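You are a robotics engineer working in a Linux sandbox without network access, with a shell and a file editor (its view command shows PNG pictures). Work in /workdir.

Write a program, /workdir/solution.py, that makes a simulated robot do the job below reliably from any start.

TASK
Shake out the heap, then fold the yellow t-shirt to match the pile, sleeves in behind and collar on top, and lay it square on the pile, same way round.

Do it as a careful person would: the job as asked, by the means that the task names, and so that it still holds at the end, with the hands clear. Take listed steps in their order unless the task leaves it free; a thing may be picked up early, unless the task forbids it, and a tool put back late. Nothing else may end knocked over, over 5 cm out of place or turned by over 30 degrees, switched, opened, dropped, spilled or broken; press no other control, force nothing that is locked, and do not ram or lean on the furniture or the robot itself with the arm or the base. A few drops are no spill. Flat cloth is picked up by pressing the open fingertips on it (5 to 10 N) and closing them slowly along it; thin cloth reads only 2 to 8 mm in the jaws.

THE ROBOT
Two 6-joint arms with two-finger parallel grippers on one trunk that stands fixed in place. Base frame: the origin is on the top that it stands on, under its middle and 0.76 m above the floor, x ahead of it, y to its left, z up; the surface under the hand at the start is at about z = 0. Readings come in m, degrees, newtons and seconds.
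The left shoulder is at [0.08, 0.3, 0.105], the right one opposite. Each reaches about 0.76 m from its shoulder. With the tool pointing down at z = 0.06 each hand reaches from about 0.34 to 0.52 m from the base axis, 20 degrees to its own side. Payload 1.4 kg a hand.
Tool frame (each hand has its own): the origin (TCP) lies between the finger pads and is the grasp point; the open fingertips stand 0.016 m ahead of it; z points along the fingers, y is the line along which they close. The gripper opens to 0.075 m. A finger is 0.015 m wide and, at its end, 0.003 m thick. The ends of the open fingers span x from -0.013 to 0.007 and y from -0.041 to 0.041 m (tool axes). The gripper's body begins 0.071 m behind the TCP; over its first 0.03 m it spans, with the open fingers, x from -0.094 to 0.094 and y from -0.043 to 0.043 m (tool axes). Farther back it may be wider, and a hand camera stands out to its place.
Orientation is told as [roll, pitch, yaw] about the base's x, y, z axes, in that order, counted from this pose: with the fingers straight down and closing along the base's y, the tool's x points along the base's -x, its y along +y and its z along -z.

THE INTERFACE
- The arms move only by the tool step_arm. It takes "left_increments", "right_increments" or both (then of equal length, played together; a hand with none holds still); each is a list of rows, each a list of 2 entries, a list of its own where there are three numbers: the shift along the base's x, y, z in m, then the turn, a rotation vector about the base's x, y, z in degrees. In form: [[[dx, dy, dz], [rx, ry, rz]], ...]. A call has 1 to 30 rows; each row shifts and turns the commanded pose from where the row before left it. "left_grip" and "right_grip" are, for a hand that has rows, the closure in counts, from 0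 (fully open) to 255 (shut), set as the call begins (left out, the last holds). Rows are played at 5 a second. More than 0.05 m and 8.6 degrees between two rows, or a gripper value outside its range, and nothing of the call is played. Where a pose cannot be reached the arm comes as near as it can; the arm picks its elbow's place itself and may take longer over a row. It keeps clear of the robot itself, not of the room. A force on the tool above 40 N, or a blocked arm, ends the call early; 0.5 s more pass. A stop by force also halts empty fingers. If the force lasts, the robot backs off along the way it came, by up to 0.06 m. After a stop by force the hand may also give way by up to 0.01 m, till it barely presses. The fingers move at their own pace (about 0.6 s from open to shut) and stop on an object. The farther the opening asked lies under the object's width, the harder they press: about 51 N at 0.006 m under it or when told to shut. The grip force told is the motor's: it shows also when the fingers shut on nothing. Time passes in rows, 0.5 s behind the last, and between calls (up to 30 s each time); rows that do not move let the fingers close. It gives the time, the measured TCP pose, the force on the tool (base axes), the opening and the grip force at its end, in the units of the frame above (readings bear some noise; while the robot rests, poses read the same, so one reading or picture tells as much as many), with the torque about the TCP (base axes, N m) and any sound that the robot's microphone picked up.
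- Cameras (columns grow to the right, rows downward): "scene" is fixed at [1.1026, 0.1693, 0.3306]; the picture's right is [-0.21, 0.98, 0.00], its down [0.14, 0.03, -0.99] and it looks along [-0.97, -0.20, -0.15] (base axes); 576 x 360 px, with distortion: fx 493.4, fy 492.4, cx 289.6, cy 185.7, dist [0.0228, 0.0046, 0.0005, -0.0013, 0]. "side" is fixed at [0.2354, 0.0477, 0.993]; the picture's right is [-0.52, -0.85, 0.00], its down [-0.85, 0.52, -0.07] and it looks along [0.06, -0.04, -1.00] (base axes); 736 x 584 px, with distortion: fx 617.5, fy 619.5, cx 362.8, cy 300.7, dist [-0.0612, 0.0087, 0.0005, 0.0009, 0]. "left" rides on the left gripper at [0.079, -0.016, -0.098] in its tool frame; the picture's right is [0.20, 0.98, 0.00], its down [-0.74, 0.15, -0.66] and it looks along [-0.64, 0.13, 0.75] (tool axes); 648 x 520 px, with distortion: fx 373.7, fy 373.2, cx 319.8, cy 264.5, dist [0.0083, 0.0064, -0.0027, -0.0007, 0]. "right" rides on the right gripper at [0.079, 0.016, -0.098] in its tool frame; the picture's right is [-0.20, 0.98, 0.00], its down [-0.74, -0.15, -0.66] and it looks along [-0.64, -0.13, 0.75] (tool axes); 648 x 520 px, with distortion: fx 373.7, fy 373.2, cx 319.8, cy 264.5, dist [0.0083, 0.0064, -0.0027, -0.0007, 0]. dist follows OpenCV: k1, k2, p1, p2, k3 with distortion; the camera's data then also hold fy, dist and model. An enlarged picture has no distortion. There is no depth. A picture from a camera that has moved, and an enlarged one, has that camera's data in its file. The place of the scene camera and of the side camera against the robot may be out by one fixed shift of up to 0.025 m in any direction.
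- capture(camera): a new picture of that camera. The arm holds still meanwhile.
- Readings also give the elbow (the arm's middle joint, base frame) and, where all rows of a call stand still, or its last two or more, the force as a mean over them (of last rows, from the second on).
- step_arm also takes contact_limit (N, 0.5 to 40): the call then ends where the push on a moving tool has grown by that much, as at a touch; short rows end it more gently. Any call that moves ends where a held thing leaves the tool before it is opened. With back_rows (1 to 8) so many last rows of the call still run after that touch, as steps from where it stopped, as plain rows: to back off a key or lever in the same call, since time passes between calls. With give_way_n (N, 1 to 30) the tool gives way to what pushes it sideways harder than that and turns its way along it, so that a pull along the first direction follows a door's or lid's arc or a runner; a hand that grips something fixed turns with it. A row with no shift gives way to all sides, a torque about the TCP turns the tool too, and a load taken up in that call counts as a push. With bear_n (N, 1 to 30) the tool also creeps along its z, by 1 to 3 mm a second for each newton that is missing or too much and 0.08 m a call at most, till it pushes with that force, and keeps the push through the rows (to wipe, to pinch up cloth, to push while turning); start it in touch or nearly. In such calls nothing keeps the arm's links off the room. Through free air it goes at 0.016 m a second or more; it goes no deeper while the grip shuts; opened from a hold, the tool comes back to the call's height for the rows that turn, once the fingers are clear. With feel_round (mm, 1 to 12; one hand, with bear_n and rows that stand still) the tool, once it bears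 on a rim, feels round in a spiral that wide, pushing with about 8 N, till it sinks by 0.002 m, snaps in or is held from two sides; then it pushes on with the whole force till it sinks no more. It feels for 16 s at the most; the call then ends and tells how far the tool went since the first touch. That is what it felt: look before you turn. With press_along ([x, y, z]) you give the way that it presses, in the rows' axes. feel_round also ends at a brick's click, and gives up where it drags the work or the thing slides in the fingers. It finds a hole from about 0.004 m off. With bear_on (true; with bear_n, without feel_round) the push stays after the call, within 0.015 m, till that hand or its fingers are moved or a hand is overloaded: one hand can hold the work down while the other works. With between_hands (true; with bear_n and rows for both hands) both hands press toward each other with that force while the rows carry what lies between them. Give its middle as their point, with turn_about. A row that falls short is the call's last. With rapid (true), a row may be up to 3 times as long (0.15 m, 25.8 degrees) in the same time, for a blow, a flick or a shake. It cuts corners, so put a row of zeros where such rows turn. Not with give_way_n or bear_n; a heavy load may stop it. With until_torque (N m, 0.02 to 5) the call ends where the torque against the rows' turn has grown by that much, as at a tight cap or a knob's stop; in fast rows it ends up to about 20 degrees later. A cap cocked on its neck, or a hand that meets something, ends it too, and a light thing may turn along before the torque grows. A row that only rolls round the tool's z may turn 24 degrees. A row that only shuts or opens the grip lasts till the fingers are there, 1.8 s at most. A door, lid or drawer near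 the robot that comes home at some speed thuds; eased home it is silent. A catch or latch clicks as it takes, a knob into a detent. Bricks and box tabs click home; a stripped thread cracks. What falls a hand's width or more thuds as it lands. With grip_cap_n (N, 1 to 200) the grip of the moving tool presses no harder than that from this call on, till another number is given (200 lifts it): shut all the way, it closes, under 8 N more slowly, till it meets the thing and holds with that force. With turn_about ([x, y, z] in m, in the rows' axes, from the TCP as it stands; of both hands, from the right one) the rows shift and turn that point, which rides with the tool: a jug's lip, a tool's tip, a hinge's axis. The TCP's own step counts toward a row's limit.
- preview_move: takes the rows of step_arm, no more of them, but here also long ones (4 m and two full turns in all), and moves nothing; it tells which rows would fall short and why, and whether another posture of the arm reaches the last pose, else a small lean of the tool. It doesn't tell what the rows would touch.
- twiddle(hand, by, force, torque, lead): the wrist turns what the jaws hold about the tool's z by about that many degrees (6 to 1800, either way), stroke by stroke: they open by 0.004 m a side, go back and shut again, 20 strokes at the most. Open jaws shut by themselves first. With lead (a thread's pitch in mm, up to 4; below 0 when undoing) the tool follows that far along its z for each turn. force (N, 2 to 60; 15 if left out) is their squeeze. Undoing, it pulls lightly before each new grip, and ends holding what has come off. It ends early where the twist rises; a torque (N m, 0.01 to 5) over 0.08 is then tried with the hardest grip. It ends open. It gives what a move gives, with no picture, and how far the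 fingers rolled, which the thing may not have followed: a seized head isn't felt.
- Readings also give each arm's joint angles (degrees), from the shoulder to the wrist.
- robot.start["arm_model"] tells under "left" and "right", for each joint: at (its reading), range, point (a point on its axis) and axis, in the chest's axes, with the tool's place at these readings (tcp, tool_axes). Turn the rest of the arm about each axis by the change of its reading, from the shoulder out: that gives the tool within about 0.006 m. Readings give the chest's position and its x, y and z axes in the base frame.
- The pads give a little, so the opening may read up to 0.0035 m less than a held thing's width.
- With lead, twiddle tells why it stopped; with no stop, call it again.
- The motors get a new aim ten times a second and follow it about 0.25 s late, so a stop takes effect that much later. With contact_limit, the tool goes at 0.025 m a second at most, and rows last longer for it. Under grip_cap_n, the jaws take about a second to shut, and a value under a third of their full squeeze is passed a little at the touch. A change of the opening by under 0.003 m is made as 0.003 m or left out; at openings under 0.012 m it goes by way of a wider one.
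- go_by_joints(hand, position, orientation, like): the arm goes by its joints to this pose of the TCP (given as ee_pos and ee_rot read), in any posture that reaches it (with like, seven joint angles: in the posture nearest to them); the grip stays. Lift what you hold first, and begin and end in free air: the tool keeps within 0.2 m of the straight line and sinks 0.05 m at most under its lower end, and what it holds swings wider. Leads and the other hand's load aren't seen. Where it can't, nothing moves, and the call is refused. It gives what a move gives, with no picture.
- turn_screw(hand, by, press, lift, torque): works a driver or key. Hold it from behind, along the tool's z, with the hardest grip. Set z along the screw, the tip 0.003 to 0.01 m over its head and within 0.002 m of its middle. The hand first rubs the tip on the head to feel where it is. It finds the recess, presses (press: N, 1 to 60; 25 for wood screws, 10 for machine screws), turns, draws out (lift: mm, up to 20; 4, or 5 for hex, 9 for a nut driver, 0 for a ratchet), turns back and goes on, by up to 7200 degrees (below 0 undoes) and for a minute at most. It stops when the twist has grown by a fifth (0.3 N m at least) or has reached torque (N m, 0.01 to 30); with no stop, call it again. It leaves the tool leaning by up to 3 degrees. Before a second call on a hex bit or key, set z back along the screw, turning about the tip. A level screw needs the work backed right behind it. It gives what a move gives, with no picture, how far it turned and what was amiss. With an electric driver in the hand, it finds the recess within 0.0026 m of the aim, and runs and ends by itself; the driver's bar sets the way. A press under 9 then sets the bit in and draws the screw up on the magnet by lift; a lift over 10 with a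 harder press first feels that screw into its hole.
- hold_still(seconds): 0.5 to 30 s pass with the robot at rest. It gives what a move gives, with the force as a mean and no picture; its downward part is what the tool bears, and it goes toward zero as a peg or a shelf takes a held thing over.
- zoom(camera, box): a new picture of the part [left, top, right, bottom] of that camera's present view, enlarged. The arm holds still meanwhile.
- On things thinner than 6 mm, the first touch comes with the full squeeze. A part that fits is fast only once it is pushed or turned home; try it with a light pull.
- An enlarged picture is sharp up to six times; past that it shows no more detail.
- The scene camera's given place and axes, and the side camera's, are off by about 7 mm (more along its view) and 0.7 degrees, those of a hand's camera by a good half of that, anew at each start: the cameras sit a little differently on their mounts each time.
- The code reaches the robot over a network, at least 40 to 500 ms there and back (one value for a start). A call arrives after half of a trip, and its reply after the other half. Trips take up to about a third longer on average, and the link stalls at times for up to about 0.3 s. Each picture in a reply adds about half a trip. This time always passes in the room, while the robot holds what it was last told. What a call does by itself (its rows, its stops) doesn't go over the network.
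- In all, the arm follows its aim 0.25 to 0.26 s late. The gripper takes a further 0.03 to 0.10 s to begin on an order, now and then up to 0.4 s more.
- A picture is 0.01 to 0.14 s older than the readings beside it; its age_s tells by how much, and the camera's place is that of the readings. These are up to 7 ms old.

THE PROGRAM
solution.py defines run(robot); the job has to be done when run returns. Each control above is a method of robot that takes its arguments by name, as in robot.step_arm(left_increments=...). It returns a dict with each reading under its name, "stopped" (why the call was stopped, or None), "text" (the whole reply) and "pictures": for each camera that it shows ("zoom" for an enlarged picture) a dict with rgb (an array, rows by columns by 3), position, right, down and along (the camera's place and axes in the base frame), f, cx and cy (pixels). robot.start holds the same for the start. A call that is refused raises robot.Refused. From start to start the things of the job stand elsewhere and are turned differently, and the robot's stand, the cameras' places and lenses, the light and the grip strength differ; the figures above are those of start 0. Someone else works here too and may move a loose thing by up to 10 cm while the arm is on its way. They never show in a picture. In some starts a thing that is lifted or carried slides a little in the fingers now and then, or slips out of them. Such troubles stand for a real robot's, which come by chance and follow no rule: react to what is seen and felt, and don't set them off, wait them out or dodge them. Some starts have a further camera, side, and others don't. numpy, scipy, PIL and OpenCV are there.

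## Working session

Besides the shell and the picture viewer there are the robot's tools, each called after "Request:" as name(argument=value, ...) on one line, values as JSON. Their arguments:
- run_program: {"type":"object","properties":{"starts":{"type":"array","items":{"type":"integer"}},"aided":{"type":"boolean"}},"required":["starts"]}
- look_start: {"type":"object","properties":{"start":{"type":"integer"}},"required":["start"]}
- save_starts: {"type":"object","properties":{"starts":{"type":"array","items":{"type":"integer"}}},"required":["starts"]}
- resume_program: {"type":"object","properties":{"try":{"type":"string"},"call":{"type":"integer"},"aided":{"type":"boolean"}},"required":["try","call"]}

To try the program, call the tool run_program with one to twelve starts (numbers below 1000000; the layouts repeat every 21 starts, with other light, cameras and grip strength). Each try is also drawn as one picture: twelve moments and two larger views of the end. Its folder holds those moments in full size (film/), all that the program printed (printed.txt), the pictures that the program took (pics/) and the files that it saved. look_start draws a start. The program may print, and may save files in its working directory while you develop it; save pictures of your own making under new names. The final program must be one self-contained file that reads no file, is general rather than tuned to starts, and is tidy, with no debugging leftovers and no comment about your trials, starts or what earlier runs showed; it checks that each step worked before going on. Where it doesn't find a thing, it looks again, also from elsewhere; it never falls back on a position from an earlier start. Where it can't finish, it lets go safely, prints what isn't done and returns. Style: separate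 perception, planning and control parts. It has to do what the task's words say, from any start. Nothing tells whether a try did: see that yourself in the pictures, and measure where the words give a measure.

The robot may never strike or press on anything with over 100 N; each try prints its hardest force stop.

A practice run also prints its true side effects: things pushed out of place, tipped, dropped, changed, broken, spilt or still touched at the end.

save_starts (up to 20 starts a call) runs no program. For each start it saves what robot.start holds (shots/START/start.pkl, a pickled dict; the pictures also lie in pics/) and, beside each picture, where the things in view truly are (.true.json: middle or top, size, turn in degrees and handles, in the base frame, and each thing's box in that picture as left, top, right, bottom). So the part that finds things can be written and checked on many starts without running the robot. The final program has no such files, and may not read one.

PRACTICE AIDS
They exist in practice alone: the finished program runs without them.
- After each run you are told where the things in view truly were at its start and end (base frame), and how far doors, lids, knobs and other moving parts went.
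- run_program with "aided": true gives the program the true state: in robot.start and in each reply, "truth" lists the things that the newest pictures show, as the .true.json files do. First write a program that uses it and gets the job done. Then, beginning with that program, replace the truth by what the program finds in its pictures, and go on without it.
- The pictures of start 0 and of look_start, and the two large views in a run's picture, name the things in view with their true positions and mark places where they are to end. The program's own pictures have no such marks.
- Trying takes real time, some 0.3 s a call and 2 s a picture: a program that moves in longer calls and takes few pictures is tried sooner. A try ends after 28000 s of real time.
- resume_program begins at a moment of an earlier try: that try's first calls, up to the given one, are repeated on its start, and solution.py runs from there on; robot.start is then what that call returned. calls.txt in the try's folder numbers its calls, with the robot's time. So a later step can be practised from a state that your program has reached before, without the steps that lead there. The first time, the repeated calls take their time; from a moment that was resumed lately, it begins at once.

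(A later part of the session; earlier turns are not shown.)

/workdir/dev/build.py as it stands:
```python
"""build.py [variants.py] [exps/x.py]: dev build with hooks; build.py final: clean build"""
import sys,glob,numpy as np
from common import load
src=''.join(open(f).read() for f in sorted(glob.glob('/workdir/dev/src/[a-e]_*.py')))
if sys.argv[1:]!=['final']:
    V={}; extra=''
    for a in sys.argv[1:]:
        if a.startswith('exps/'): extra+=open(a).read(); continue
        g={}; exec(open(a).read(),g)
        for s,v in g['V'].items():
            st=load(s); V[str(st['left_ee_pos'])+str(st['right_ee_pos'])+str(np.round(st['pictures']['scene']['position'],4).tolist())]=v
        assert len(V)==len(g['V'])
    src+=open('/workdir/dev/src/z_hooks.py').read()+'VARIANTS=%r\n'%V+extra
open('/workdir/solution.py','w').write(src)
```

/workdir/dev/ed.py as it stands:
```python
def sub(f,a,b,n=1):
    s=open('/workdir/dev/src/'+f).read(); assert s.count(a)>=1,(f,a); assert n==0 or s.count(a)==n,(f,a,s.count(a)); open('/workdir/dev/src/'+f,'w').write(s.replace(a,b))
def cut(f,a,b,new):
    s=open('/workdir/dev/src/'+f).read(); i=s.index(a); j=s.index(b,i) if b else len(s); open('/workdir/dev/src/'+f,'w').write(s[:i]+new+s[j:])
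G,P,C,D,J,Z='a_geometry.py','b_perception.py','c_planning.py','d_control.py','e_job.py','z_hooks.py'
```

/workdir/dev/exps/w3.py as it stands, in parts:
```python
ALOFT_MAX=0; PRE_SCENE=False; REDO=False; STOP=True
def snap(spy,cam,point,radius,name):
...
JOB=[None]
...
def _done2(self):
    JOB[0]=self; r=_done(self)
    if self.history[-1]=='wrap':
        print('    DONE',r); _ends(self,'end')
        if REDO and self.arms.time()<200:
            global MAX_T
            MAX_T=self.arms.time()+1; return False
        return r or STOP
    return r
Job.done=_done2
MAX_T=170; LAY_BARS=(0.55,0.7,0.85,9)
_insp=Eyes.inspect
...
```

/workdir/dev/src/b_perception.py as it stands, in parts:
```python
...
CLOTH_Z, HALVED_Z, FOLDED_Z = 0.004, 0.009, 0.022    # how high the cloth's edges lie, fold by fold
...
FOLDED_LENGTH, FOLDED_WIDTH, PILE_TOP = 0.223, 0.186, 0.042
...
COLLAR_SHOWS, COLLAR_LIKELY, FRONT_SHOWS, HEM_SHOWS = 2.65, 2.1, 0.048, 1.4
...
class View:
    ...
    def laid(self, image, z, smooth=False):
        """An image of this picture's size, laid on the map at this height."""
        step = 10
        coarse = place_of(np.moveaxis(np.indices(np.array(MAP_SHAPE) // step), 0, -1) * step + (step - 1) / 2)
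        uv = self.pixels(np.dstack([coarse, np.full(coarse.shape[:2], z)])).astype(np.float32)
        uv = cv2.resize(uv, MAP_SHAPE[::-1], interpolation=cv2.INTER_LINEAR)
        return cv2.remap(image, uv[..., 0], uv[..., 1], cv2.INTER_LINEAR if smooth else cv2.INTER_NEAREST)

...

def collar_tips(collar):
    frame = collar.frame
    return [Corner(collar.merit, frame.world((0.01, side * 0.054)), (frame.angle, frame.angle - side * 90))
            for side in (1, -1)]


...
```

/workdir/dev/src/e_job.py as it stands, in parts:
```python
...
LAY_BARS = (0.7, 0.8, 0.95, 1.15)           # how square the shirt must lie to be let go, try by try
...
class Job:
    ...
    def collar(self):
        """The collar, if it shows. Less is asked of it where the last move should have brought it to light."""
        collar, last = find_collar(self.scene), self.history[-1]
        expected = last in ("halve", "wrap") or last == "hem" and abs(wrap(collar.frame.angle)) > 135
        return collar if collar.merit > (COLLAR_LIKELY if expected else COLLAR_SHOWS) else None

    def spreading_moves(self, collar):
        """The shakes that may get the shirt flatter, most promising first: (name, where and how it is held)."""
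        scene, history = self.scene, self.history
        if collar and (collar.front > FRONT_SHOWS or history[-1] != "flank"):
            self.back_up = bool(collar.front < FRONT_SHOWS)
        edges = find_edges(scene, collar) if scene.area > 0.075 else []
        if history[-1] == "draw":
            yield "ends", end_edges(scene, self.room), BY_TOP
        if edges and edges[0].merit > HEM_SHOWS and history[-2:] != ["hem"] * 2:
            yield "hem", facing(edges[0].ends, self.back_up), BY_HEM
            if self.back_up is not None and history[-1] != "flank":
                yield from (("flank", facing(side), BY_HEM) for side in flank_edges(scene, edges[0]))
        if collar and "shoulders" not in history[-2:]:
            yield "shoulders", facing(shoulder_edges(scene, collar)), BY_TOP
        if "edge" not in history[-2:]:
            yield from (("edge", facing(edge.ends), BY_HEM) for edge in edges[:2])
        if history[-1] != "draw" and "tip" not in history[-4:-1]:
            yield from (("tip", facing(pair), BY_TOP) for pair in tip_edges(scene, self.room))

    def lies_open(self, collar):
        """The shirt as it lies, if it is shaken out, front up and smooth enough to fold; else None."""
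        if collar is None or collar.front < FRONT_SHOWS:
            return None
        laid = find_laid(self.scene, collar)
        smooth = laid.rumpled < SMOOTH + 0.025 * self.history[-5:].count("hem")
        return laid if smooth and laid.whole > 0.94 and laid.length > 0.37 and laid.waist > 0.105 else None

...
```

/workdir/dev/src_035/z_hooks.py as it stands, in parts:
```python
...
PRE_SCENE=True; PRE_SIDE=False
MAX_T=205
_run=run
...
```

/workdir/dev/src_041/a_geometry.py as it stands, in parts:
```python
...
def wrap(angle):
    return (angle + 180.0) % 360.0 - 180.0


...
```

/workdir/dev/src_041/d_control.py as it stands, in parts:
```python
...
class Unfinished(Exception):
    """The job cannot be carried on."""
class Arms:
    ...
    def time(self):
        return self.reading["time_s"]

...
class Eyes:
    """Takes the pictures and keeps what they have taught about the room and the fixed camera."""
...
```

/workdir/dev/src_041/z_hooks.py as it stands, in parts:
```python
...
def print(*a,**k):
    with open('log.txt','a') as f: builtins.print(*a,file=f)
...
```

```bash
cd /workdir/dev; cat > /tmp/e.py <<'E'
from ed import *
sub(J,'''        if collar and (collar.front > FRONT_SHOWS or history[-1] != "flank"):
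            self.back_up = bool(collar.front < FRONT_SHOWS)
''','''        if collar and collar.front > FRONT_SHOWS and not faces_robot(collar):
            self.back_up = False
        elif collar and collar.front < FRONT_SHOWS and history[-1] != "flank":
            self.back_up = True
''')
sub(J,'''        return laid if smooth and laid.whole > 0.94 and laid.length > 0.37 and laid.waist > 0.105 else None''',
'''        long = laid.length > (0.425 if faces_robot(collar) else 0.37)
        return laid if smooth and long and laid.whole > 0.94 and laid.waist > 0.105 else None''')
sub(P,'''def collar_tips(collar):''','''def faces_robot(collar):
    """Whether the collar is on the near edge. That edge often lies turned over, and then shows the other face."""
    return abs(wrap(collar.frame.angle)) < 60


def collar_tips(collar):''')
E
PYTHONPATH=. python3 /tmp/e.py; python3 build.py final; python3 t45.py 042/3:43=heap,draw,ends,hem 042/18:29=heap,draw,ends 040/3:29=heap,draw,ends 042/1:43=heap,draw,ends,hem
python3 - <<'E'
s=open('/workdir/dev/exps/w3.py').read()
s=s.replace("REDO=False; STOP=True","REDO=True; STOP=False").replace("MAX_T=170; LAY_BARS=(0.55,0.7,0.85,9)","MAX_T=205")
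s=s.replace('''        if REDO and self.arms.time()<200:
            global MAX_T
            MAX_T=self.arms.time()+1; return False
''','''        if REDO and self.arms.time()<MAX_T: return False
''')
s+='''
_look3=Eyes.look
def _look4(self,z=CLOTH_Z,survey=False):
    global MAX_T
    keep=MAX_T
    if z>PILE_TOP: MAX_T=1e9
    try: return _look3(self,z,survey)
    finally: MAX_T=keep
Eyes.look=_look4
_do_perform=Job.perform
def _perform2(self,name,move):
    JOB[0]=self; print('    PERFORM',name,'back_up',self.back_up,'t %.0f'%self.arms.time())
    if self.arms.time()>MAX_T: raise Unfinished('dev time limit')
    return _do_perform(self,name,move)
Job.perform=_perform2
'''
open('/workdir/dev/exps/w4.py','w').write(s)
E
python3 build.py exps/w4.py; python3 fake4.py "0,14" 2>&1 | cut -c1-460; tail -5 ../runs/fk_start0/log.txt | cut -c1-200; rm -f log.txt
```

```text
042/3:43 ['hem'] (False, [14, -1]) False
042/18:29 ['hem'] (True, [3, 23]) None
040/3:29 ['hem'] (True, [12, 8]) None
042/1:43 ['(hem)', 'flank'] (True, [20, -10]) True
0 t=229 draw shake ([0.15, 0.08], -30) hem ([0.56, -0.09], 165) halve([0.446, -0.101], 143) (carry([-0.013, 0.013], -1)) (carry([-0.013, 0.013], -1)) (carry([-0.003, 0.004], -1)) (carry([-0.003, 0.004], -1)) carry([-0.003, 0.004], -1) draw shake ([0.16, 0.08], -30) shake ([0.14, 0.1], -24) ['Not done: dev time limit']
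       (11, 4, 'r row 4 [0.33 0.13 0.48] margin 46 jump 42 crowd 0')
14 t=213 draw shake ([0.17, 0.0], 0) hem ([0.6, 0.0], -180) halve([0.456, -0.082], 140) (carry([-0.011, 0.014], 0)) (carry([-0.011, 0.014], 0)) carry([-0.011, 0.014], 0) draw shake ([0.18, 0.0], 0) hem ([0.61, 0.0], -180) ['Not done: dev time limit']
       (0, 1, 'r row 27 [0.32 0.2  0.47] margin 35 jump 27 crowd 0')
       (6, 1, 'r row 27 [ 0.69 -0.03  0.08] margin 4 jump 27 crowd 0')
[121] pic side
    LOOK 121 views 1 area 0.1657 centre [0.346, 0.001] shift [0.004, -0.004] None
Not done: dev time limit
[122] pic scene
END {}
```

Request:
run_program(starts=[63,64,66,70,71,74,75,76,77,79,81,83], aided=true)

```text
start 63: the program ran to its end; ended at 226 s after 97 calls; force stops 0; side effects: none; picture: runs/043_start63/film.png
truly, at the start (base frame, m): yellow t-shirt middle [0.313, 0.003, 0.033], its own corners (two of the hem, then the upper outer ends) [[0.352, 0.069, 0.002], [0.328, 0.021, 0.001], [0.21, 0.028, 0.001], [0.405, 0.008, 0.001]], the middle of its top edge [0.245, -0.041, 0.003], 19% lying open; folded blue t-shirt middle [0.313, -0.337, 0.031], turned 136.0 degrees; folded green t-shirt middle [0.307, -0.33, 0.01], turned 133.0 degrees; glass middle [0.074, -0.478, 0.045], turned 34.0 degrees
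truly, at the end (base frame, m): yellow t-shirt middle [0.339, -0.023, 0.008], its own corners (two of the hem, then the upper outer ends) [[0.511, 0.053, 0.007], [0.312, -0.161, 0.002], [0.253, -0.191, 0.007], [0.493, 0.118, 0.013]], the middle of its top edge [0.425, -0.099, 0.006], 50% lying open; folded blue t-shirt middle [0.313, -0.337, 0.031], turned 136.0 degrees; folded green t-shirt middle [0.307, -0.33, 0.01], turned 133.0 degrees

start 64: the program ran to its end; ended at 208 s after 100 calls; force stops 1, the hardest at 40 N; side effects: none; picture: runs/043_start64/film.png
truly, at the start (base frame, m): yellow t-shirt middle [0.291, -0.066, 0.033], its own corners (two of the hem, then the upper outer ends) [[0.31, 0.008, 0.002], [0.3, -0.045, 0.001], [0.185, -0.07, 0.001], [0.378, -0.036, 0.001]], the middle of its top edge [0.237, -0.127, 0.003], 19% lying open; folded blue t-shirt middle [0.344, -0.373, 0.031], turned 142.0 degrees; folded green t-shirt middle [0.339, -0.371, 0.01], turned 139.0 degrees; glass middle [0.082, -0.536, 0.045], turned 69.0 degrees; water carafe middle [0.154, -0.663, 0.105], turned 45.0 degrees; orange middle [0.349, -0.73, 0.038], turned 48.0 degrees
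truly, at the end (base frame, m): yellow t-shirt middle [0.32, -0.073, 0.014], its own corners (two of the hem, then the upper outer ends) [[0.149, -0.092, 0.002], [0.205, 0.113, 0.002], [0.451, 0.037, 0.001], [0.36, -0.217, 0.001]], the middle of its top edge [0.459, -0.171, 0.017], 62% lying open; folded blue t-shirt middle [0.344, -0.373, 0.031], turned 142.0 degrees; folded green t-shirt middle [0.339, -0.371, 0.01], turned 139.0 degrees

start 66: the program ran to its end; ended at 213 s after 112 calls; force stops 0; side effects: none; picture: runs/043_start66/film.png
truly, at the start (base frame, m): yellow t-shirt middle [0.361, -0.055, 0.033], its own corners (two of the hem, then the upper outer ends) [[0.395, 0.014, 0.002], [0.374, -0.035, 0.001], [0.257, -0.037, 0.001], [0.452, -0.043, 0.001]], the middle of its top edge [0.296, -0.103, 0.003], 19% lying open; folded blue t-shirt middle [0.418, -0.363, 0.031], turned 121.0 degrees; folded green t-shirt middle [0.414, -0.354, 0.01], turned 119.0 degrees; glass middle [0.146, -0.525, 0.045], turned 47.0 degrees; water carafe middle [0.225, -0.663, 0.105], turned 45.0 degrees
truly, at the end (base frame, m): yellow t-shirt middle [0.281, -0.122, 0.008], its own corners (two of the hem, then the upper outer ends) [[0.296, 0.126, 0.012], [0.152, 0.045, 0.006], [0.279, -0.206, 0.002], [0.515, -0.143, 0.014]], the middle of its top edge [0.317, -0.302, 0.01], 67% lying open; folded blue t-shirt middle [0.418, -0.363, 0.031], turned 121.0 degrees; folded green t-shirt middle [0.414, -0.354, 0.01], turned 119.0 degrees; glass middle [0.146, -0.525, 0.045], turned 47.0 degrees

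start 70: the program ran to its end; ended at 211 s after 98 calls; force stops 0; side effects: none; picture: runs/043_start70/film.png
truly, at the start (base frame, m): yellow t-shirt middle [0.203, -0.036, 0.033], its own corners (two of the hem, then the upper outer ends) [[0.256, 0.018, 0.002], [0.221, -0.022, 0.001], [0.109, 0.015, 0.001], [0.292, -0.054, 0.001]], the middle of its top edge [0.125, -0.06, 0.003], 19% lying open; folded blue t-shirt middle [0.342, -0.329, 0.031], turned 128.0 degrees; folded green t-shirt middle [0.333, -0.317, 0.01], turned 125.0 degrees; glass middle [0.074, -0.514, 0.045], turned 32.0 degrees
truly, at the end (base frame, m): yellow t-shirt middle [0.333, -0.005, 0.007], its own corners (two of the hem, then the upper outer ends) [[0.225, 0.129, 0.038], [0.153, -0.113, 0.026], [0.436, -0.214, 0.007], [0.448, 0.138, 0.001]], the middle of its top edge [0.516, -0.023, 0.003], 78% lying open; folded blue t-shirt middle [0.342, -0.329, 0.031], turned 128.0 degrees; folded green t-shirt middle [0.333, -0.317, 0.01], turned 125.0 degrees; water carafe middle [0.154, -0.593, 0.105], turned 45.0 degrees

start 71: the program ran to its end; ended at 222 s after 108 calls; force stops 0; side effects: none; picture: runs/043_start71/film.png
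truly, at the start (base frame, m): yellow t-shirt middle [0.425, 0.108, 0.033], its own corners (two of the hem, then the upper outer ends) [[0.418, 0.184, 0.002], [0.426, 0.131, 0.001], [0.327, 0.068, 0.001], [0.497, 0.165, 0.001]], the middle of its top edge [0.395, 0.032, 0.003], 19% lying open; glass middle [0.66, -0.348, 0.045], turned 90.0 degrees; water carafe middle [0.778, -0.36, 0.105], turned 90.0 degrees; folded blue t-shirt middle [0.713, -0.03, 0.031], turned 169.0 degrees; folded green t-shirt middle [0.701, -0.027, 0.01], turned 166.0 degrees
truly, at the end (base frame, m): yellow t-shirt middle [0.302, -0.048, 0.014], its own corners (two of the hem, then the upper outer ends) [[0.27, 0.177, 0.015], [0.282, 0.124, 0.004], [0.239, -0.171, 0.001], [0.339, -0.059, 0.001]], the middle of its top edge [0.33, -0.239, 0.002], 40% lying open; glass middle [0.66, -0.348, 0.045], turned 90.0 degrees

start 74: the program ran to its end; ended at 221 s after 114 calls; force stops 0; side effects: none; picture: runs/043_start74/film.png
truly, at the start (base frame, m): yellow t-shirt middle [0.292, 0.046, 0.033], its own corners (two of the hem, then the upper outer ends) [[0.321, 0.117, 0.002], [0.303, 0.066, 0.001], [0.186, 0.058, 0.001], [0.382, 0.063, 0.001]], the middle of its top edge [0.229, -0.006, 0.003], 19% lying open; folded blue t-shirt middle [0.325, -0.281, 0.031], turned 149.0 degrees; folded green t-shirt middle [0.322, -0.281, 0.01], turned 146.0 degrees; water carafe middle [0.154, -0.593, 0.105], turned 45.0 degrees; fruit bowl middle [0.317, -0.677, 0.036], turned 45.0 degrees; glass middle [0.058, -0.492, 0.045], turned 71.0 degrees
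truly, at the end (base frame, m): yellow t-shirt middle [0.371, 0.017, 0.005], its own corners (two of the hem, then the upper outer ends) [[0.156, -0.027, 0.022], [0.267, 0.171, 0.011], [0.487, 0.113, -0.074], [0.402, -0.134, 0.001]], the middle of its top edge [0.542, -0.052, 0.004], 73% lying open; folded blue t-shirt middle [0.332, -0.286, 0.031], turned 144.0 degrees; folded green t-shirt middle [0.326, -0.283, 0.01], turned 144.0 degrees; water carafe middle [0.154, -0.593, 0.105], turned 45.0 degrees

start 75: the program ran to its end; ended at 229 s after 101 calls; force stops 0; side effects: none; picture: runs/043_start75/film.png
truly, at the start (base frame, m): yellow t-shirt middle [0.287, -0.062, 0.033], its own corners (two of the hem, then the upper outer ends) [[0.316, 0.009, 0.002], [0.298, -0.042, 0.001], [0.181, -0.051, 0.001], [0.377, -0.044, 0.001]], the middle of its top edge [0.225, -0.114, 0.003], 19% lying open; folded blue t-shirt middle [0.325, -0.364, 0.031], turned 166.0 degrees; folded green t-shirt middle [0.316, -0.357, 0.01], turned 163.0 degrees; glass middle [0.075, -0.583, 0.045], turned 27.0 degrees
truly, at the end (base frame, m): yellow t-shirt middle [0.281, -0.052, 0.006], its own corners (two of the hem, then the upper outer ends) [[0.404, 0.072, 0.002], [0.165, 0.167, 0.004], [0.134, -0.135, 0.023], [0.479, -0.212, 0.007]], the middle of its top edge [0.221, -0.235, 0.018], 81% lying open; folded blue t-shirt middle [0.325, -0.364, 0.031], turned 166.0 degrees; folded green t-shirt middle [0.316, -0.357, 0.01], turned 163.0 degrees

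start 76: the program ran to its end; ended at 235 s after 112 calls; force stops 0; side effects: none; picture: runs/043_start76/film.png
truly, at the start (base frame, m): yellow t-shirt middle [0.249, 0.01, 0.033], its own corners (two of the hem, then the upper outer ends) [[0.268, 0.084, 0.002], [0.257, 0.031, 0.001], [0.143, 0.006, 0.001], [0.335, 0.04, 0.001]], the middle of its top edge [0.194, -0.051, 0.003], 19% lying open; folded blue t-shirt middle [0.309, -0.342, 0.031], turned 131.0 degrees; folded green t-shirt middle [0.302, -0.332, 0.01], turned 129.0 degrees; orange middle [0.278, -0.659, 0.038], turned 48.0 degrees; glass middle [0.016, -0.448, 0.045], turned 72.0 degrees; fruit bowl middle [0.246, -0.677, 0.036], turned 45.0 degrees; water carafe middle [0.083, -0.593, 0.105], turned 45.0 degrees
truly, at the end (base frame, m): yellow t-shirt middle [0.271, -0.005, 0.018], its own corners (two of the hem, then the upper outer ends) [[0.162, 0.175, 0.004], [0.123, 0.102, 0.002], [0.333, -0.011, 0.003], [0.309, 0.095, 0.009]], the middle of its top edge [0.379, -0.153, 0.002], 35% lying open; folded blue t-shirt middle [0.309, -0.342, 0.031], turned 131.0 degrees; folded green t-shirt middle [0.302, -0.332, 0.01], turned 129.0 degrees

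start 77: the program ran to its end; ended at 217 s after 103 calls; force stops 0; side effects: none; picture: runs/043_start77/film.png
truly, at the start (base frame, m): yellow t-shirt middle [0.453, 0.13, 0.033], its own corners (two of the hem, then the upper outer ends) [[0.42, 0.199, 0.002], [0.446, 0.152, 0.001], [0.374, 0.059, 0.001], [0.5, 0.209, 0.001]], the middle of its top edge [0.45, 0.049, 0.003], 19% lying open; glass middle [0.645, -0.332, 0.045], turned 103.0 degrees; water carafe middle [0.778, -0.36, 0.105], turned 90.0 degrees
truly, at the end (base frame, m): yellow t-shirt middle [0.289, -0.021, 0.009], its own corners (two of the hem, then the upper outer ends) [[0.366, -0.091, 0.012], [0.218, -0.176, 0.011], [0.464, -0.155, 0.006], [0.233, 0.2, 0.008]], the middle of its top edge [0.392, 0.092, 0.003], 56% lying open; glass middle [0.645, -0.332, 0.045], turned 103.0 degrees

start 79: the program ran to its end; ended at 224 s after 111 calls; force stops 0; side effects: none; picture: runs/043_start79/film.png
truly, at the start (base frame, m): yellow t-shirt middle [0.364, 0.028, 0.033], its own corners (two of the hem, then the upper outer ends) [[0.421, 0.079, 0.002], [0.383, 0.041, 0.001], [0.274, 0.083, 0.001], [0.453, 0.005, 0.001]], the middle of its top edge [0.285, 0.007, 0.003], 19% lying open; folded blue t-shirt middle [0.427, -0.306, 0.031], turned 155.0 degrees; folded green t-shirt middle [0.421, -0.303, 0.01], turned 152.0 degrees; glass middle [0.166, -0.472, 0.045], turned 82.0 degrees; water carafe middle [0.225, -0.593, 0.105], turned 45.0 degrees; orange middle [0.419, -0.659, 0.038], turned 48.0 degrees; fruit bowl middle [0.387, -0.677, 0.036], turned 45.0 degrees; apple middle [0.362, -0.704, 0.037], turned 46.0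 degrees
truly, at the end (base frame, m): yellow t-shirt middle [0.325, -0.045, 0.018], its own corners (two of the hem, then the upper outer ends) [[0.317, -0.108, 0.001], [0.292, 0.085, 0.002], [0.329, 0.108, 0.001], [0.279, -0.144, 0.019]], the middle of its top edge [0.256, -0.012, 0.019], 29% lying open; folded blue t-shirt middle [0.427, -0.306, 0.031], turned 155.0 degrees; folded green t-shirt middle [0.421, -0.303, 0.01], turned 152.0 degrees; glass middle [0.166, -0.472, 0.045], turned 82.0 degrees; water carafe middle [0.225, -0.593, 0.105], turned 45.0 degrees

start 81: the program ran to its end; ended at 222 s after 104 calls; force stops 0; side effects: none; picture: runs/043_start81/film.png
truly, at the start (base frame, m): yellow t-shirt middle [0.346, -0.015, 0.033], its own corners (two of the hem, then the upper outer ends) [[0.412, 0.024, 0.002], [0.367, -0.006, 0.001], [0.268, 0.057, 0.001], [0.429, -0.055, 0.001]], the middle of its top edge [0.265, -0.02, 0.003], 19% lying open; folded blue t-shirt middle [0.426, -0.307, 0.031], turned 126.0 degrees; folded green t-shirt middle [0.419, -0.295, 0.01], turned 123.0 degrees; glass middle [0.142, -0.511, 0.045], turned 28.0 degrees; water carafe middle [0.225, -0.593, 0.105], turned 45.0 degrees; orange middle [0.422, -0.661, 0.038], turned 48.0 degrees; fruit bowl middle [0.39, -0.679, 0.036], turned 45.0 degrees
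truly, at the end (base frame, m): yellow t-shirt middle [0.297, -0.078, 0.012], its own corners (two of the hem, then the upper outer ends) [[0.137, 0.127, 0.01], [0.392, 0.068, 0.002], [0.425, -0.165, 0.001], [0.363, -0.051, 0.029]], the middle of its top edge [0.335, -0.227, 0.023], 56% lying open; folded blue t-shirt middle [0.426, -0.307, 0.031], turned 126.0 degrees; folded green t-shirt middle [0.419, -0.295, 0.01], turned 123.0 degrees; water carafe middle [0.225, -0.593, 0.105], turned 45.0 degrees; glass middle [0.142, -0.511, 0.045], turned 28.0 degrees

start 83: the program ran to its end; ended at 210 s after 85 calls; force stops 0; side effects: none; picture: runs/043_start83/film.png
truly, at the start (base frame, m): yellow t-shirt middle [0.235, -0.056, 0.033], its own corners (two of the hem, then the upper outer ends) [[0.296, -0.011, 0.002], [0.255, -0.045, 0.001], [0.15, 0.008, 0.001], [0.321, -0.088, 0.001]], the middle of its top edge [0.155, -0.069, 0.003], 19% lying open; folded blue t-shirt middle [0.325, -0.264, 0.031], turned 134.0 degrees; folded green t-shirt middle [0.319, -0.256, 0.01], turned 131.0 degrees; glass middle [0.087, -0.5, 0.045], turned 72.0 degrees; water carafe middle [0.154, -0.593, 0.105], turned 45.0 degrees; fruit bowl middle [0.317, -0.677, 0.036], turned 45.0 degrees
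truly, at the end (base frame, m): yellow t-shirt middle [0.325, 0.034, 0.01], its own corners (two of the hem, then the upper outer ends) [[0.298, 0.231, 0.004], [0.418, 0.164, 0.002], [0.5, -0.024, 0.008], [0.172, -0.015, 0.01]], the middle of its top edge [0.322, -0.123, 0.015], 68% lying open; folded blue t-shirt middle [0.325, -0.264, 0.031], turned 134.0 degrees; folded green t-shirt middle [0.319, -0.256, 0.01], turned 131.0 degrees; water carafe middle [0.154, -0.593, 0.105], turned 45.0 degrees
```

```bash
cd /workdir/dev; cat story.py; for s in 63 64 66 70 71 74 75 76 77 79 81 83; do echo -n "$s: "; grep -E "PERFORM|DONE|untidiness|worst_of|Traceback|Not done" ../runs/043_start$s/log.txt | sed -E 's/ +PERFORM ([a-z]+) back_up ([A-Za-z]+) t ([0-9]+)/\1@\3/; s/ +worst_of /w/; s/ +untidiness /U/; s/ +DONE /D/' | tr '\n' ' '; grep -o "w=[0-9]*" ../runs/043_start$s/log.txt | tail -1; done
```

```text
"""story.py RUN STARTS [W] [box] [from]: one row of maps per start, each labelled with the move that led to it"""
import sys,glob,re
from common import *
run=sys.argv[1]; starts=sys.argv[2].split(',') if sys.argv[2]!='all' else sorted([d.split('start')[1] for d in glob.glob(f'../runs/{run}_start*')],key=int)
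W=int(sys.argv[3]) if len(sys.argv)>3 else 200; x0,x1,y0,y1=eval(sys.argv[4]) if len(sys.argv)>4 and sys.argv[4] else (0.08,0.68,-0.36,0.28)
sel=eval(sys.argv[5]) if len(sys.argv)>5 else slice(1,None); cols=1600//W; rows=[]
for s in starts:
    d=f'../runs/{run}_start{s}'; lab={}; last=''
    for l in open(d+'/log.txt'):
        m=re.match(r'\s+plan_(\w+) \((\[.*?\]),(None)?',l)
        if m and not m[3]: last=m[1][:5]+re.sub(r"[\[\]']",'',m[2])
        m=re.match(r'\s+MOVE (\S*)',l)
        if m: last=m[1]
        m=re.match(r'\s+LOOK (\d+)',l)
        if m: lab[int(m[1])]=last; last=''
    ims=[]
    for f in sorted(glob.glob(d+'/map_*.png'))[sel]:
        im=rd(f)[int((x0+0.1)/0.002):int((x1+0.1)/0.002),int((y0+0.7)/0.002):int((y1+0.7)/0.002)][::-1,::-1]; n=int(f[-7:-4])
        im=cv2.resize(im,(W,int(W*im.shape[0]/im.shape[1])),interpolation=cv2.INTER_AREA if W<im.shape[1] else cv2.INTER_CUBIC); cv2.putText(im,f'{s}:{n} {lab.get(n,"")}',(2,12),0,0.45,(255,0,0),1); ims.append(im)
    if not ims: continue
    if len(sys.argv)>6: rows+=ims
    else: rows+=ims+[np.zeros_like(ims[0])]*(-len(ims)%cols)
out=sheet(rows,cols); save('m.png',out); print(out.shape)
63: draw@2 draw@31 ends@66 shoulders@96 flank@131 hem@166 halve@200 Not done: dev time limit w=2507
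64: draw@2 ends@32 hem@60 hem@88 edge@116 flank@144 hem@177 Not done: dev time limit w=2571
66: draw@2 ends@32 hem@58 halve@88 wrap@110 w0.7273 w0.3636 U0.6405 DTrue w0.8182 draw@158 ends@186 Not done: dev time limit w=2495
70: draw@2 ends@34 tip@62 tip@91 draw@120 ends@148 hem@180 Not done: dev time limit w=2746
71: draw@2 ends@31 hem@60 halve@89 wrap@116 w1.0909 w0.4545 U1.7024 DFalse w1.0909 draw@172 U1.7104 DFalse w1.0909 draw@189 Not done: dev time limit w=2367
74: draw@2 ends@29 hem@56 halve@85 wrap@107 w0.5455 U0.8954 DTrue w0.5455 draw@134 ends@163 hem@191 Not done: dev time limit w=2653
75: draw@2 ends@27 flank@59 hem@92 flank@123 edge@154 flank@192 Not done: dev time limit w=2521
76: draw@2 ends@30 hem@59 hem@89 shoulders@120 hem@152 halve@181 draw@205 Not done: dev time limit w=2530
77: draw@2 ends@30 shoulders@57 flank@89 edge@120 flank@153 tip@183 Not done: dev time limit w=2653
79: draw@2 ends@28 hem@59 halve@88 wrap@111 w1.0 w0.4545 U0.832 DTrue w0.7273 draw@158 draw@188 Not done: dev time limit w=2640
81: draw@2 ends@31 hem@60 halve@92 wrap@118 w0.7273 w0.4545 U0.6864 DTrue w0.6364 draw@160 ends@192 Not done: dev time limit w=2563
83: draw@2 ends@37 flank@70 edge@103 tip@139 flank@173 Not done: dev time limit w=2591
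```

```bash
cd /workdir/dev; python3 story.py 043 63,64,70,75,76,77,83 200 "" "slice(0,8)"
```

```text
(1302, 1600, 3)
```

View /workdir/dev/out/m.png

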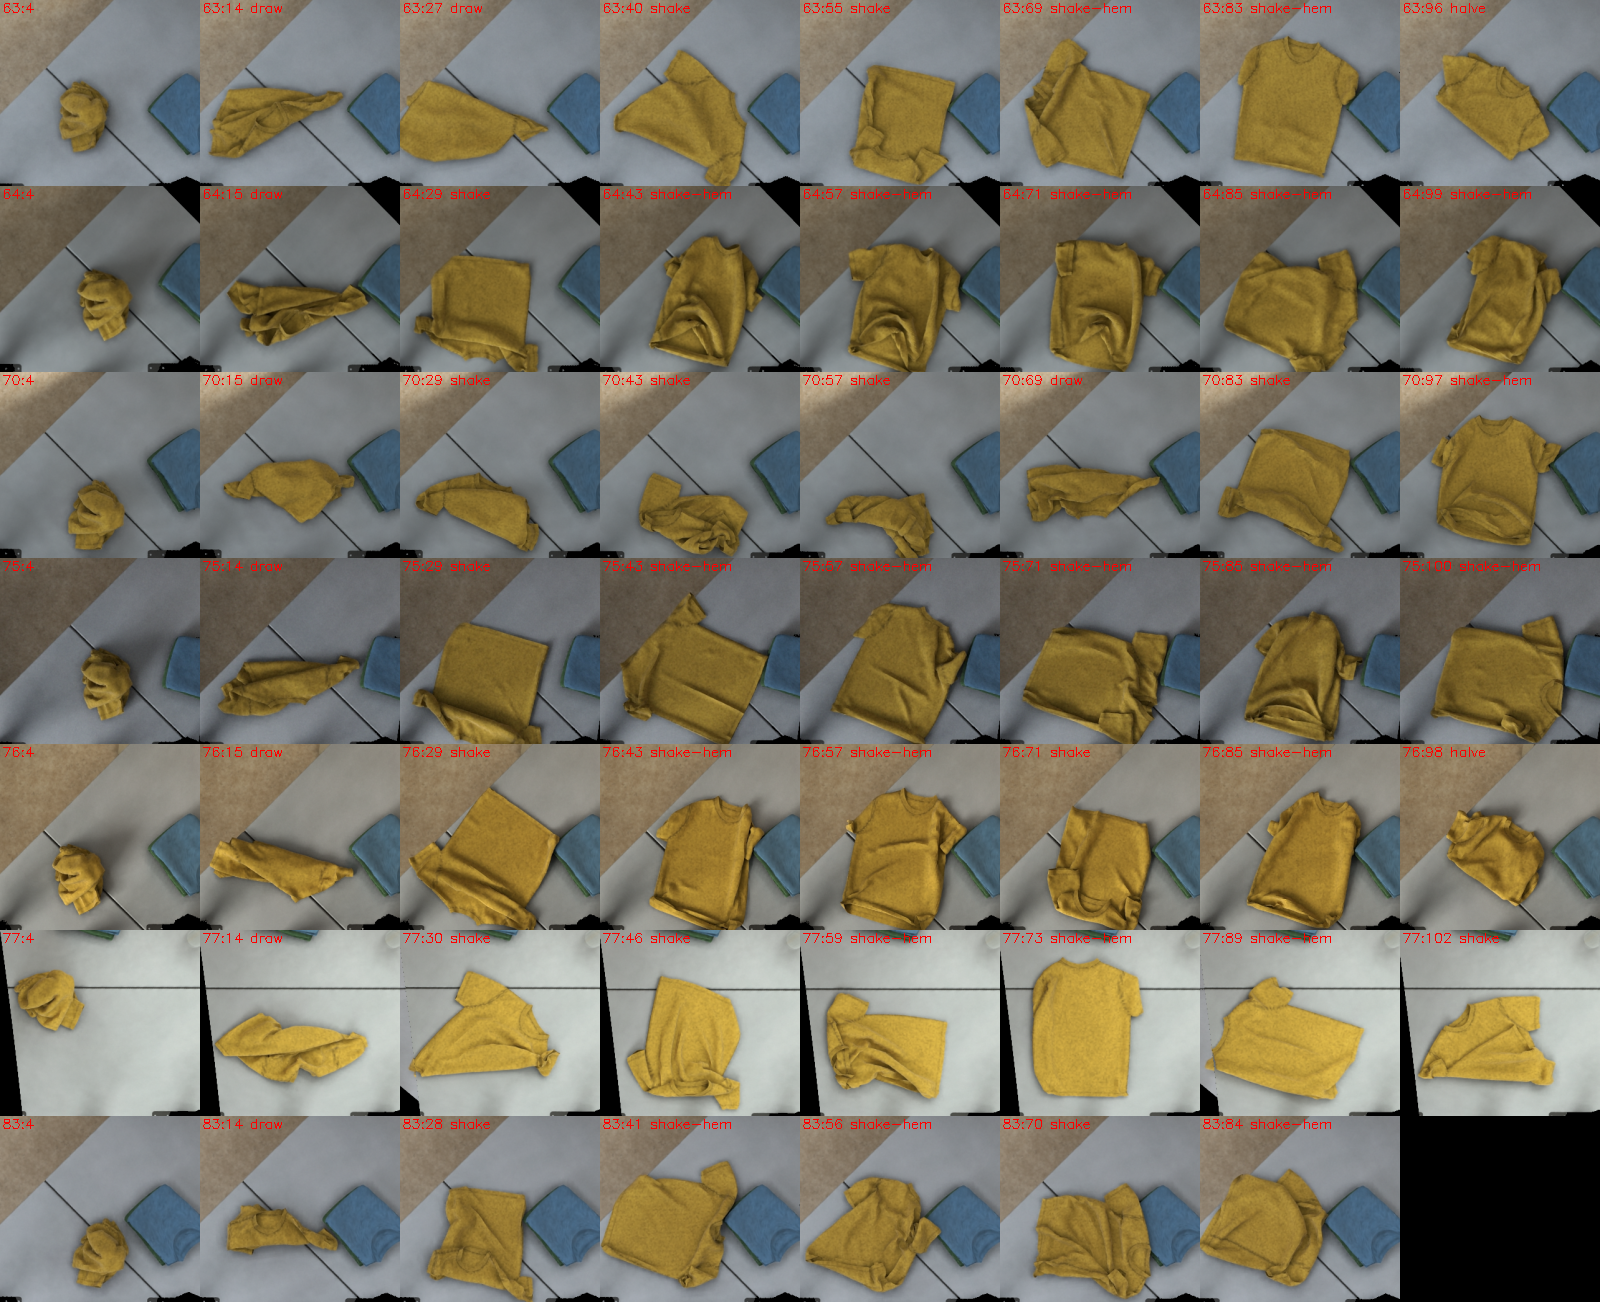

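```bash
cd /workdir/dev; for s in 63 64 75 76 83 77 70; do echo "== $s"; grep -E "PERFORM|find_collar|find_laid|none|find_halved|STOPPED|find_edges|^\[[0-9]+\] shake" ../runs/043_start$s/log.txt | sed -E 's/ +/ /g; s/^\[([0-9]+)\] shake.*\|l.* g([0-9.]+) \|r.* g([0-9.]+).*/  g \2 \3/; s/find_edges \[\[([-0-9.]+),.*/hem \1/; s/ ?find_collar \[\(\[[^]]*\],([-0-9.]+)\),([-0-9.]+),([-0-9.]+)\]/col \1 \2 \3/; s/find_laid \[\([^)]*\)/laid/; s/ ?PERFORM/\n>/; s/cpu.*//; s/back_up //' | cut -c1-150 | tr '\n' '|' | sed 's/||>/\n>/g'; echo; done
```

```text
== 63
col -130.6 1.8103 0.0155
> draw None t 2|col -172.7 2.719 0.0093| none shake | none shake 
> draw True t 31|[23] shake t=54.9 w=756 |r8 [0.288,0.124,0.552] [-101,-72,156] F[0,-1,-1] g0.0034 |col -137.0 2.281 0.0098
> ends None t 66|  g 0.0029 0.0039|col 110.9 3.3231 0.01| hem 0.6052
> shoulders True t 96|  g 0.0034 0.0036|col 164.3 1.8153 0.0155| hem 2.0952| none shake-hem 
> flank False t 131|  g 0.0039 0.0026|col 73.3 1.9048 0.0217| hem 2.3716
> hem False t 166|  g 0.0034 0.0039|col 167.6 3.2302 0.0762| laid,0.4129,0.1583,1.0,0.0322]
> halve False t 200|
== 64
col -34.5 2.2214 0.1121
> draw None t 2|col -53.8 1.7588 0.0437
> ends None t 32|  g 0.0047 0.0038|col -5.4 3.2778 0.0793| laid,0.3267,0.1548,0.9831,0.0966]| hem 2.0212
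> hem None t 60|  g 0.0018 0.0031|col 99.5 1.9418 0.1291| hem 2.1032
> hem None t 88|  g 0.0049 0.0034|col -21.5 1.9851 0.0496| hem 1.9393
> edge None t 116|  g 0.004 0.0025|col 149.1 2.9824 0.0015| hem 2.0947| none shake-hem 
> flank True t 144|[79] carry t=163.5 w=2017 |l30 [0.536,0.041,0.344] [64,-11,-111] F[0,0,1] g0.0031 |r30 [0.403,-0.258,0.339] [-53,-11,66] F[0,0,-2] g0.004 ## ['stopped|  g 0.0031 0.0038|col 67.3 2.8493 0.0162| hem 2.0907
> hem False t 177|  g 0.0022 0.0031|
== 75
col 72.8 2.0158 0.0258
> draw None t 2|col -102.1 2.792 0.1002| laid,0.3426,0.0623,0.5537,0.2117]
> ends False t 27|  g 0.0032 0.003|col -29.2 3.3399 0.0506| laid,0.3798,0.1588,0.9927,0.2352]| hem 2.5379| none shake-hem 
> flank False t 59|  g 0.0049 0.0023|col 7.1 2.1747 0.0164| hem 2.1788
> hem False t 92|  g 0.0025 0.0036|col 140.1 2.6267 0.0126| hem 2.1177| none shake-hem 
> flank True t 123|  g 0.0032 0.004|col 173.1 2.1772 0.0038| hem 1.7547| none shake-hem | none shake-hem 
> edge False t 154|  g 0.004 0.0032|col 144.2 2.2305 0.0555| hem 2.2218| none shake-hem 
> flank True t 192|  g 0.0042 0.0029|
== 76
col -34.0 2.2295 0.1339
> draw None t 2|col 171.3 2.2198 0.0776
> ends None t 30|  g 0.0027 0.0051|col -26.0 3.2546 0.0476| hem 2.78
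> hem True t 59|  g 0.0024 0.003|col 165.0 2.8762 0.0867| laid,0.4095,0.1316,0.9742,0.1523]| hem 2.2097
> hem False t 89|  g 0.0041 0.0024|col 167.2 3.1532 0.0951| laid,0.4359,0.1421,0.9973,0.2287]| hem 2.0847
> shoulders False t 120|  g 0.0024 0.0024|col 169.8 2.2648 0.0044| hem 1.9517
> hem True t 152|  g 0.0038 0.003|col 167.5 2.6353 0.0863| laid,0.4068,0.1336,0.9866,0.0802]
> halve False t 181|col 146.9 2.5329 0.1007| find_halved [([0.416,-0.11],144.6),0.2247,[0.142,0.142],0.0026,0.1018,0.1747]
> draw None t 205|[107] shake t=223.5 w=2460 |r8 [0.247,0.091,0.558] [-93,-39,151] F[0,-1,-1] g0.0035 |
== 83
col -11.0 2.0766 0.0423
> draw None t 2|col 167.7 2.7093 0.0585| laid,0.1196,0.0,0.9367,0.0748]
> ends False t 37|  g 0.0032 0.004|col 171.8 1.7926 0.0138| hem 1.8466| none shake-hem 
> flank False t 70|  g 0.004 0.0025|col 88.6 2.168 0.0526| hem 0.9919
> edge True t 103|  g 0.0025 0.0029|col 52.1 1.815 0.0326| hem 1.172
> tip False t 139|  g 0.0022 0.004|col 88.9 2.4674 0.0635| hem 1.827| none shake-hem 
> flank True t 173|  g 0.0032 0.004|
== 77
col 65.8 2.2395 0.0368
> draw None t 2|col 175.7 2.2706 0.019
> ends None t 30|  g 0.0031 0.0031|col 119.7 3.2773 0.0702| laid,0.3586,0.1007,0.7989,0.1102]| hem 0.9938
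> shoulders False t 57|  g 0.0031 0.0031|col 153.9 1.8148 0.0139| hem 1.508| none shake-hem 
> flank True t 89|  g 0.0039 0.0029|col 4.8 1.7531 0.244| hem 2.0463| none shake-hem 
> edge True t 120|  g 0.0023 0.0023|col 178.0 3.3003 0.0058| hem 2.2724| none shake-hem 
> flank True t 153|  g 0.0031 0.0034|col -110.3 3.3155 0.0106| hem 2.0468| none shake-hem | none shake 
> tip True t 183|  g 0.0044 0.0047|
== 70
col -2.6 2.09 0.0574
> draw None t 2|col -7.4 1.5488 0.0114
> ends None t 34|  g 0.0024 0.0027|col 155.9 3.1582 0.0083| none shake 
> tip True t 62|  g 0.003 0.0042|col 156.1 2.1728 0.0121
> tip False t 91|  g 0.0036 0.003|col 104.1 1.5973 0.034
> draw True t 120|[65] shake t=138.0 w=2011 |r8 [0.28,0.095,0.536] [-99,-63,145] F[0,-1,-1] g0.0039 |col 3.0 3.1392 0.0405
> ends True t 148|  g 0.003 0.0045|col -32.4 1.7334 0.0224| hem 1.8556
> hem True t 180|  g 0.0021 0.003|
```

```bash
cd /workdir/dev; cat grips.py | head -30; python3 story.py 043 66,71,74,79,81 200 "" "slice(1,9)"
```

```text
"""grips.py W tag,tag..: maps with the next move's grips (red), true hem corners (blue), sleeve ends (green), neck (magenta)"""
import sys,re
from common import *
W=int(sys.argv[1]); ims=[]; x0,x1,y0,y1=eval(sys.argv[3]) if len(sys.argv)>3 else (0.04,0.6,-0.36,0.3)
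for tag in sys.argv[2].split(','):
    if '/' in tag: run,tag=tag.split('/')
    s,n=tag.split(':'); d=f'../runs/{run}_start{s}/'; L=open(d+'log.txt').read().split('\n')
    i=next(k for k,l in enumerate(L) if l.strip().startswith(f'LOOK {n} ')); im=rd(d+'map_%03d.png'%int(n)).astype(np.float32); im=np.clip(im*230/np.percentile(im,99),0,255).astype(np.uint8).copy()
    px=lambda p:(int((p[1]+0.7)/0.002),int((p[0]+0.1)/0.002)); name=''
    if 'own' in L[i]:
        own=eval(L[i].split('own')[1]); neck=eval(L[i].split('neck')[1].split('own')[0])
        for k,p in enumerate(own): cv2.circle(im,px(p),4,(0,0,255) if k<2 else (0,200,0),2)
        cv2.circle(im,px(neck),4,(255,0,255),2)
    for l in L[i+1:]:
        if 'LOOK' in l: break
        if 'MOVE' in l:
            name=l.split()[1]
            for g in eval(l[l.index('{'):]).values(): cv2.drawMarker(im,px(g[0]),(255,0,0),cv2.MARKER_CROSS,12,2)
    im=im[int((x0+0.1)/0.002):int((x1+0.1)/0.002),int((y0+0.7)/0.002):int((y1+0.7)/0.002)][::-1,::-1]
    im=cv2.resize(im,(W,int(W*im.shape[0]/im.shape[1])),interpolation=cv2.INTER_AREA); cv2.putText(im,f'{s}:{n} > {name}',(2,12),0,0.45,(255,0,0),1); ims.append(im)
save('m.png',sheet(ims,1600//W))
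(930, 1600, 3)
```

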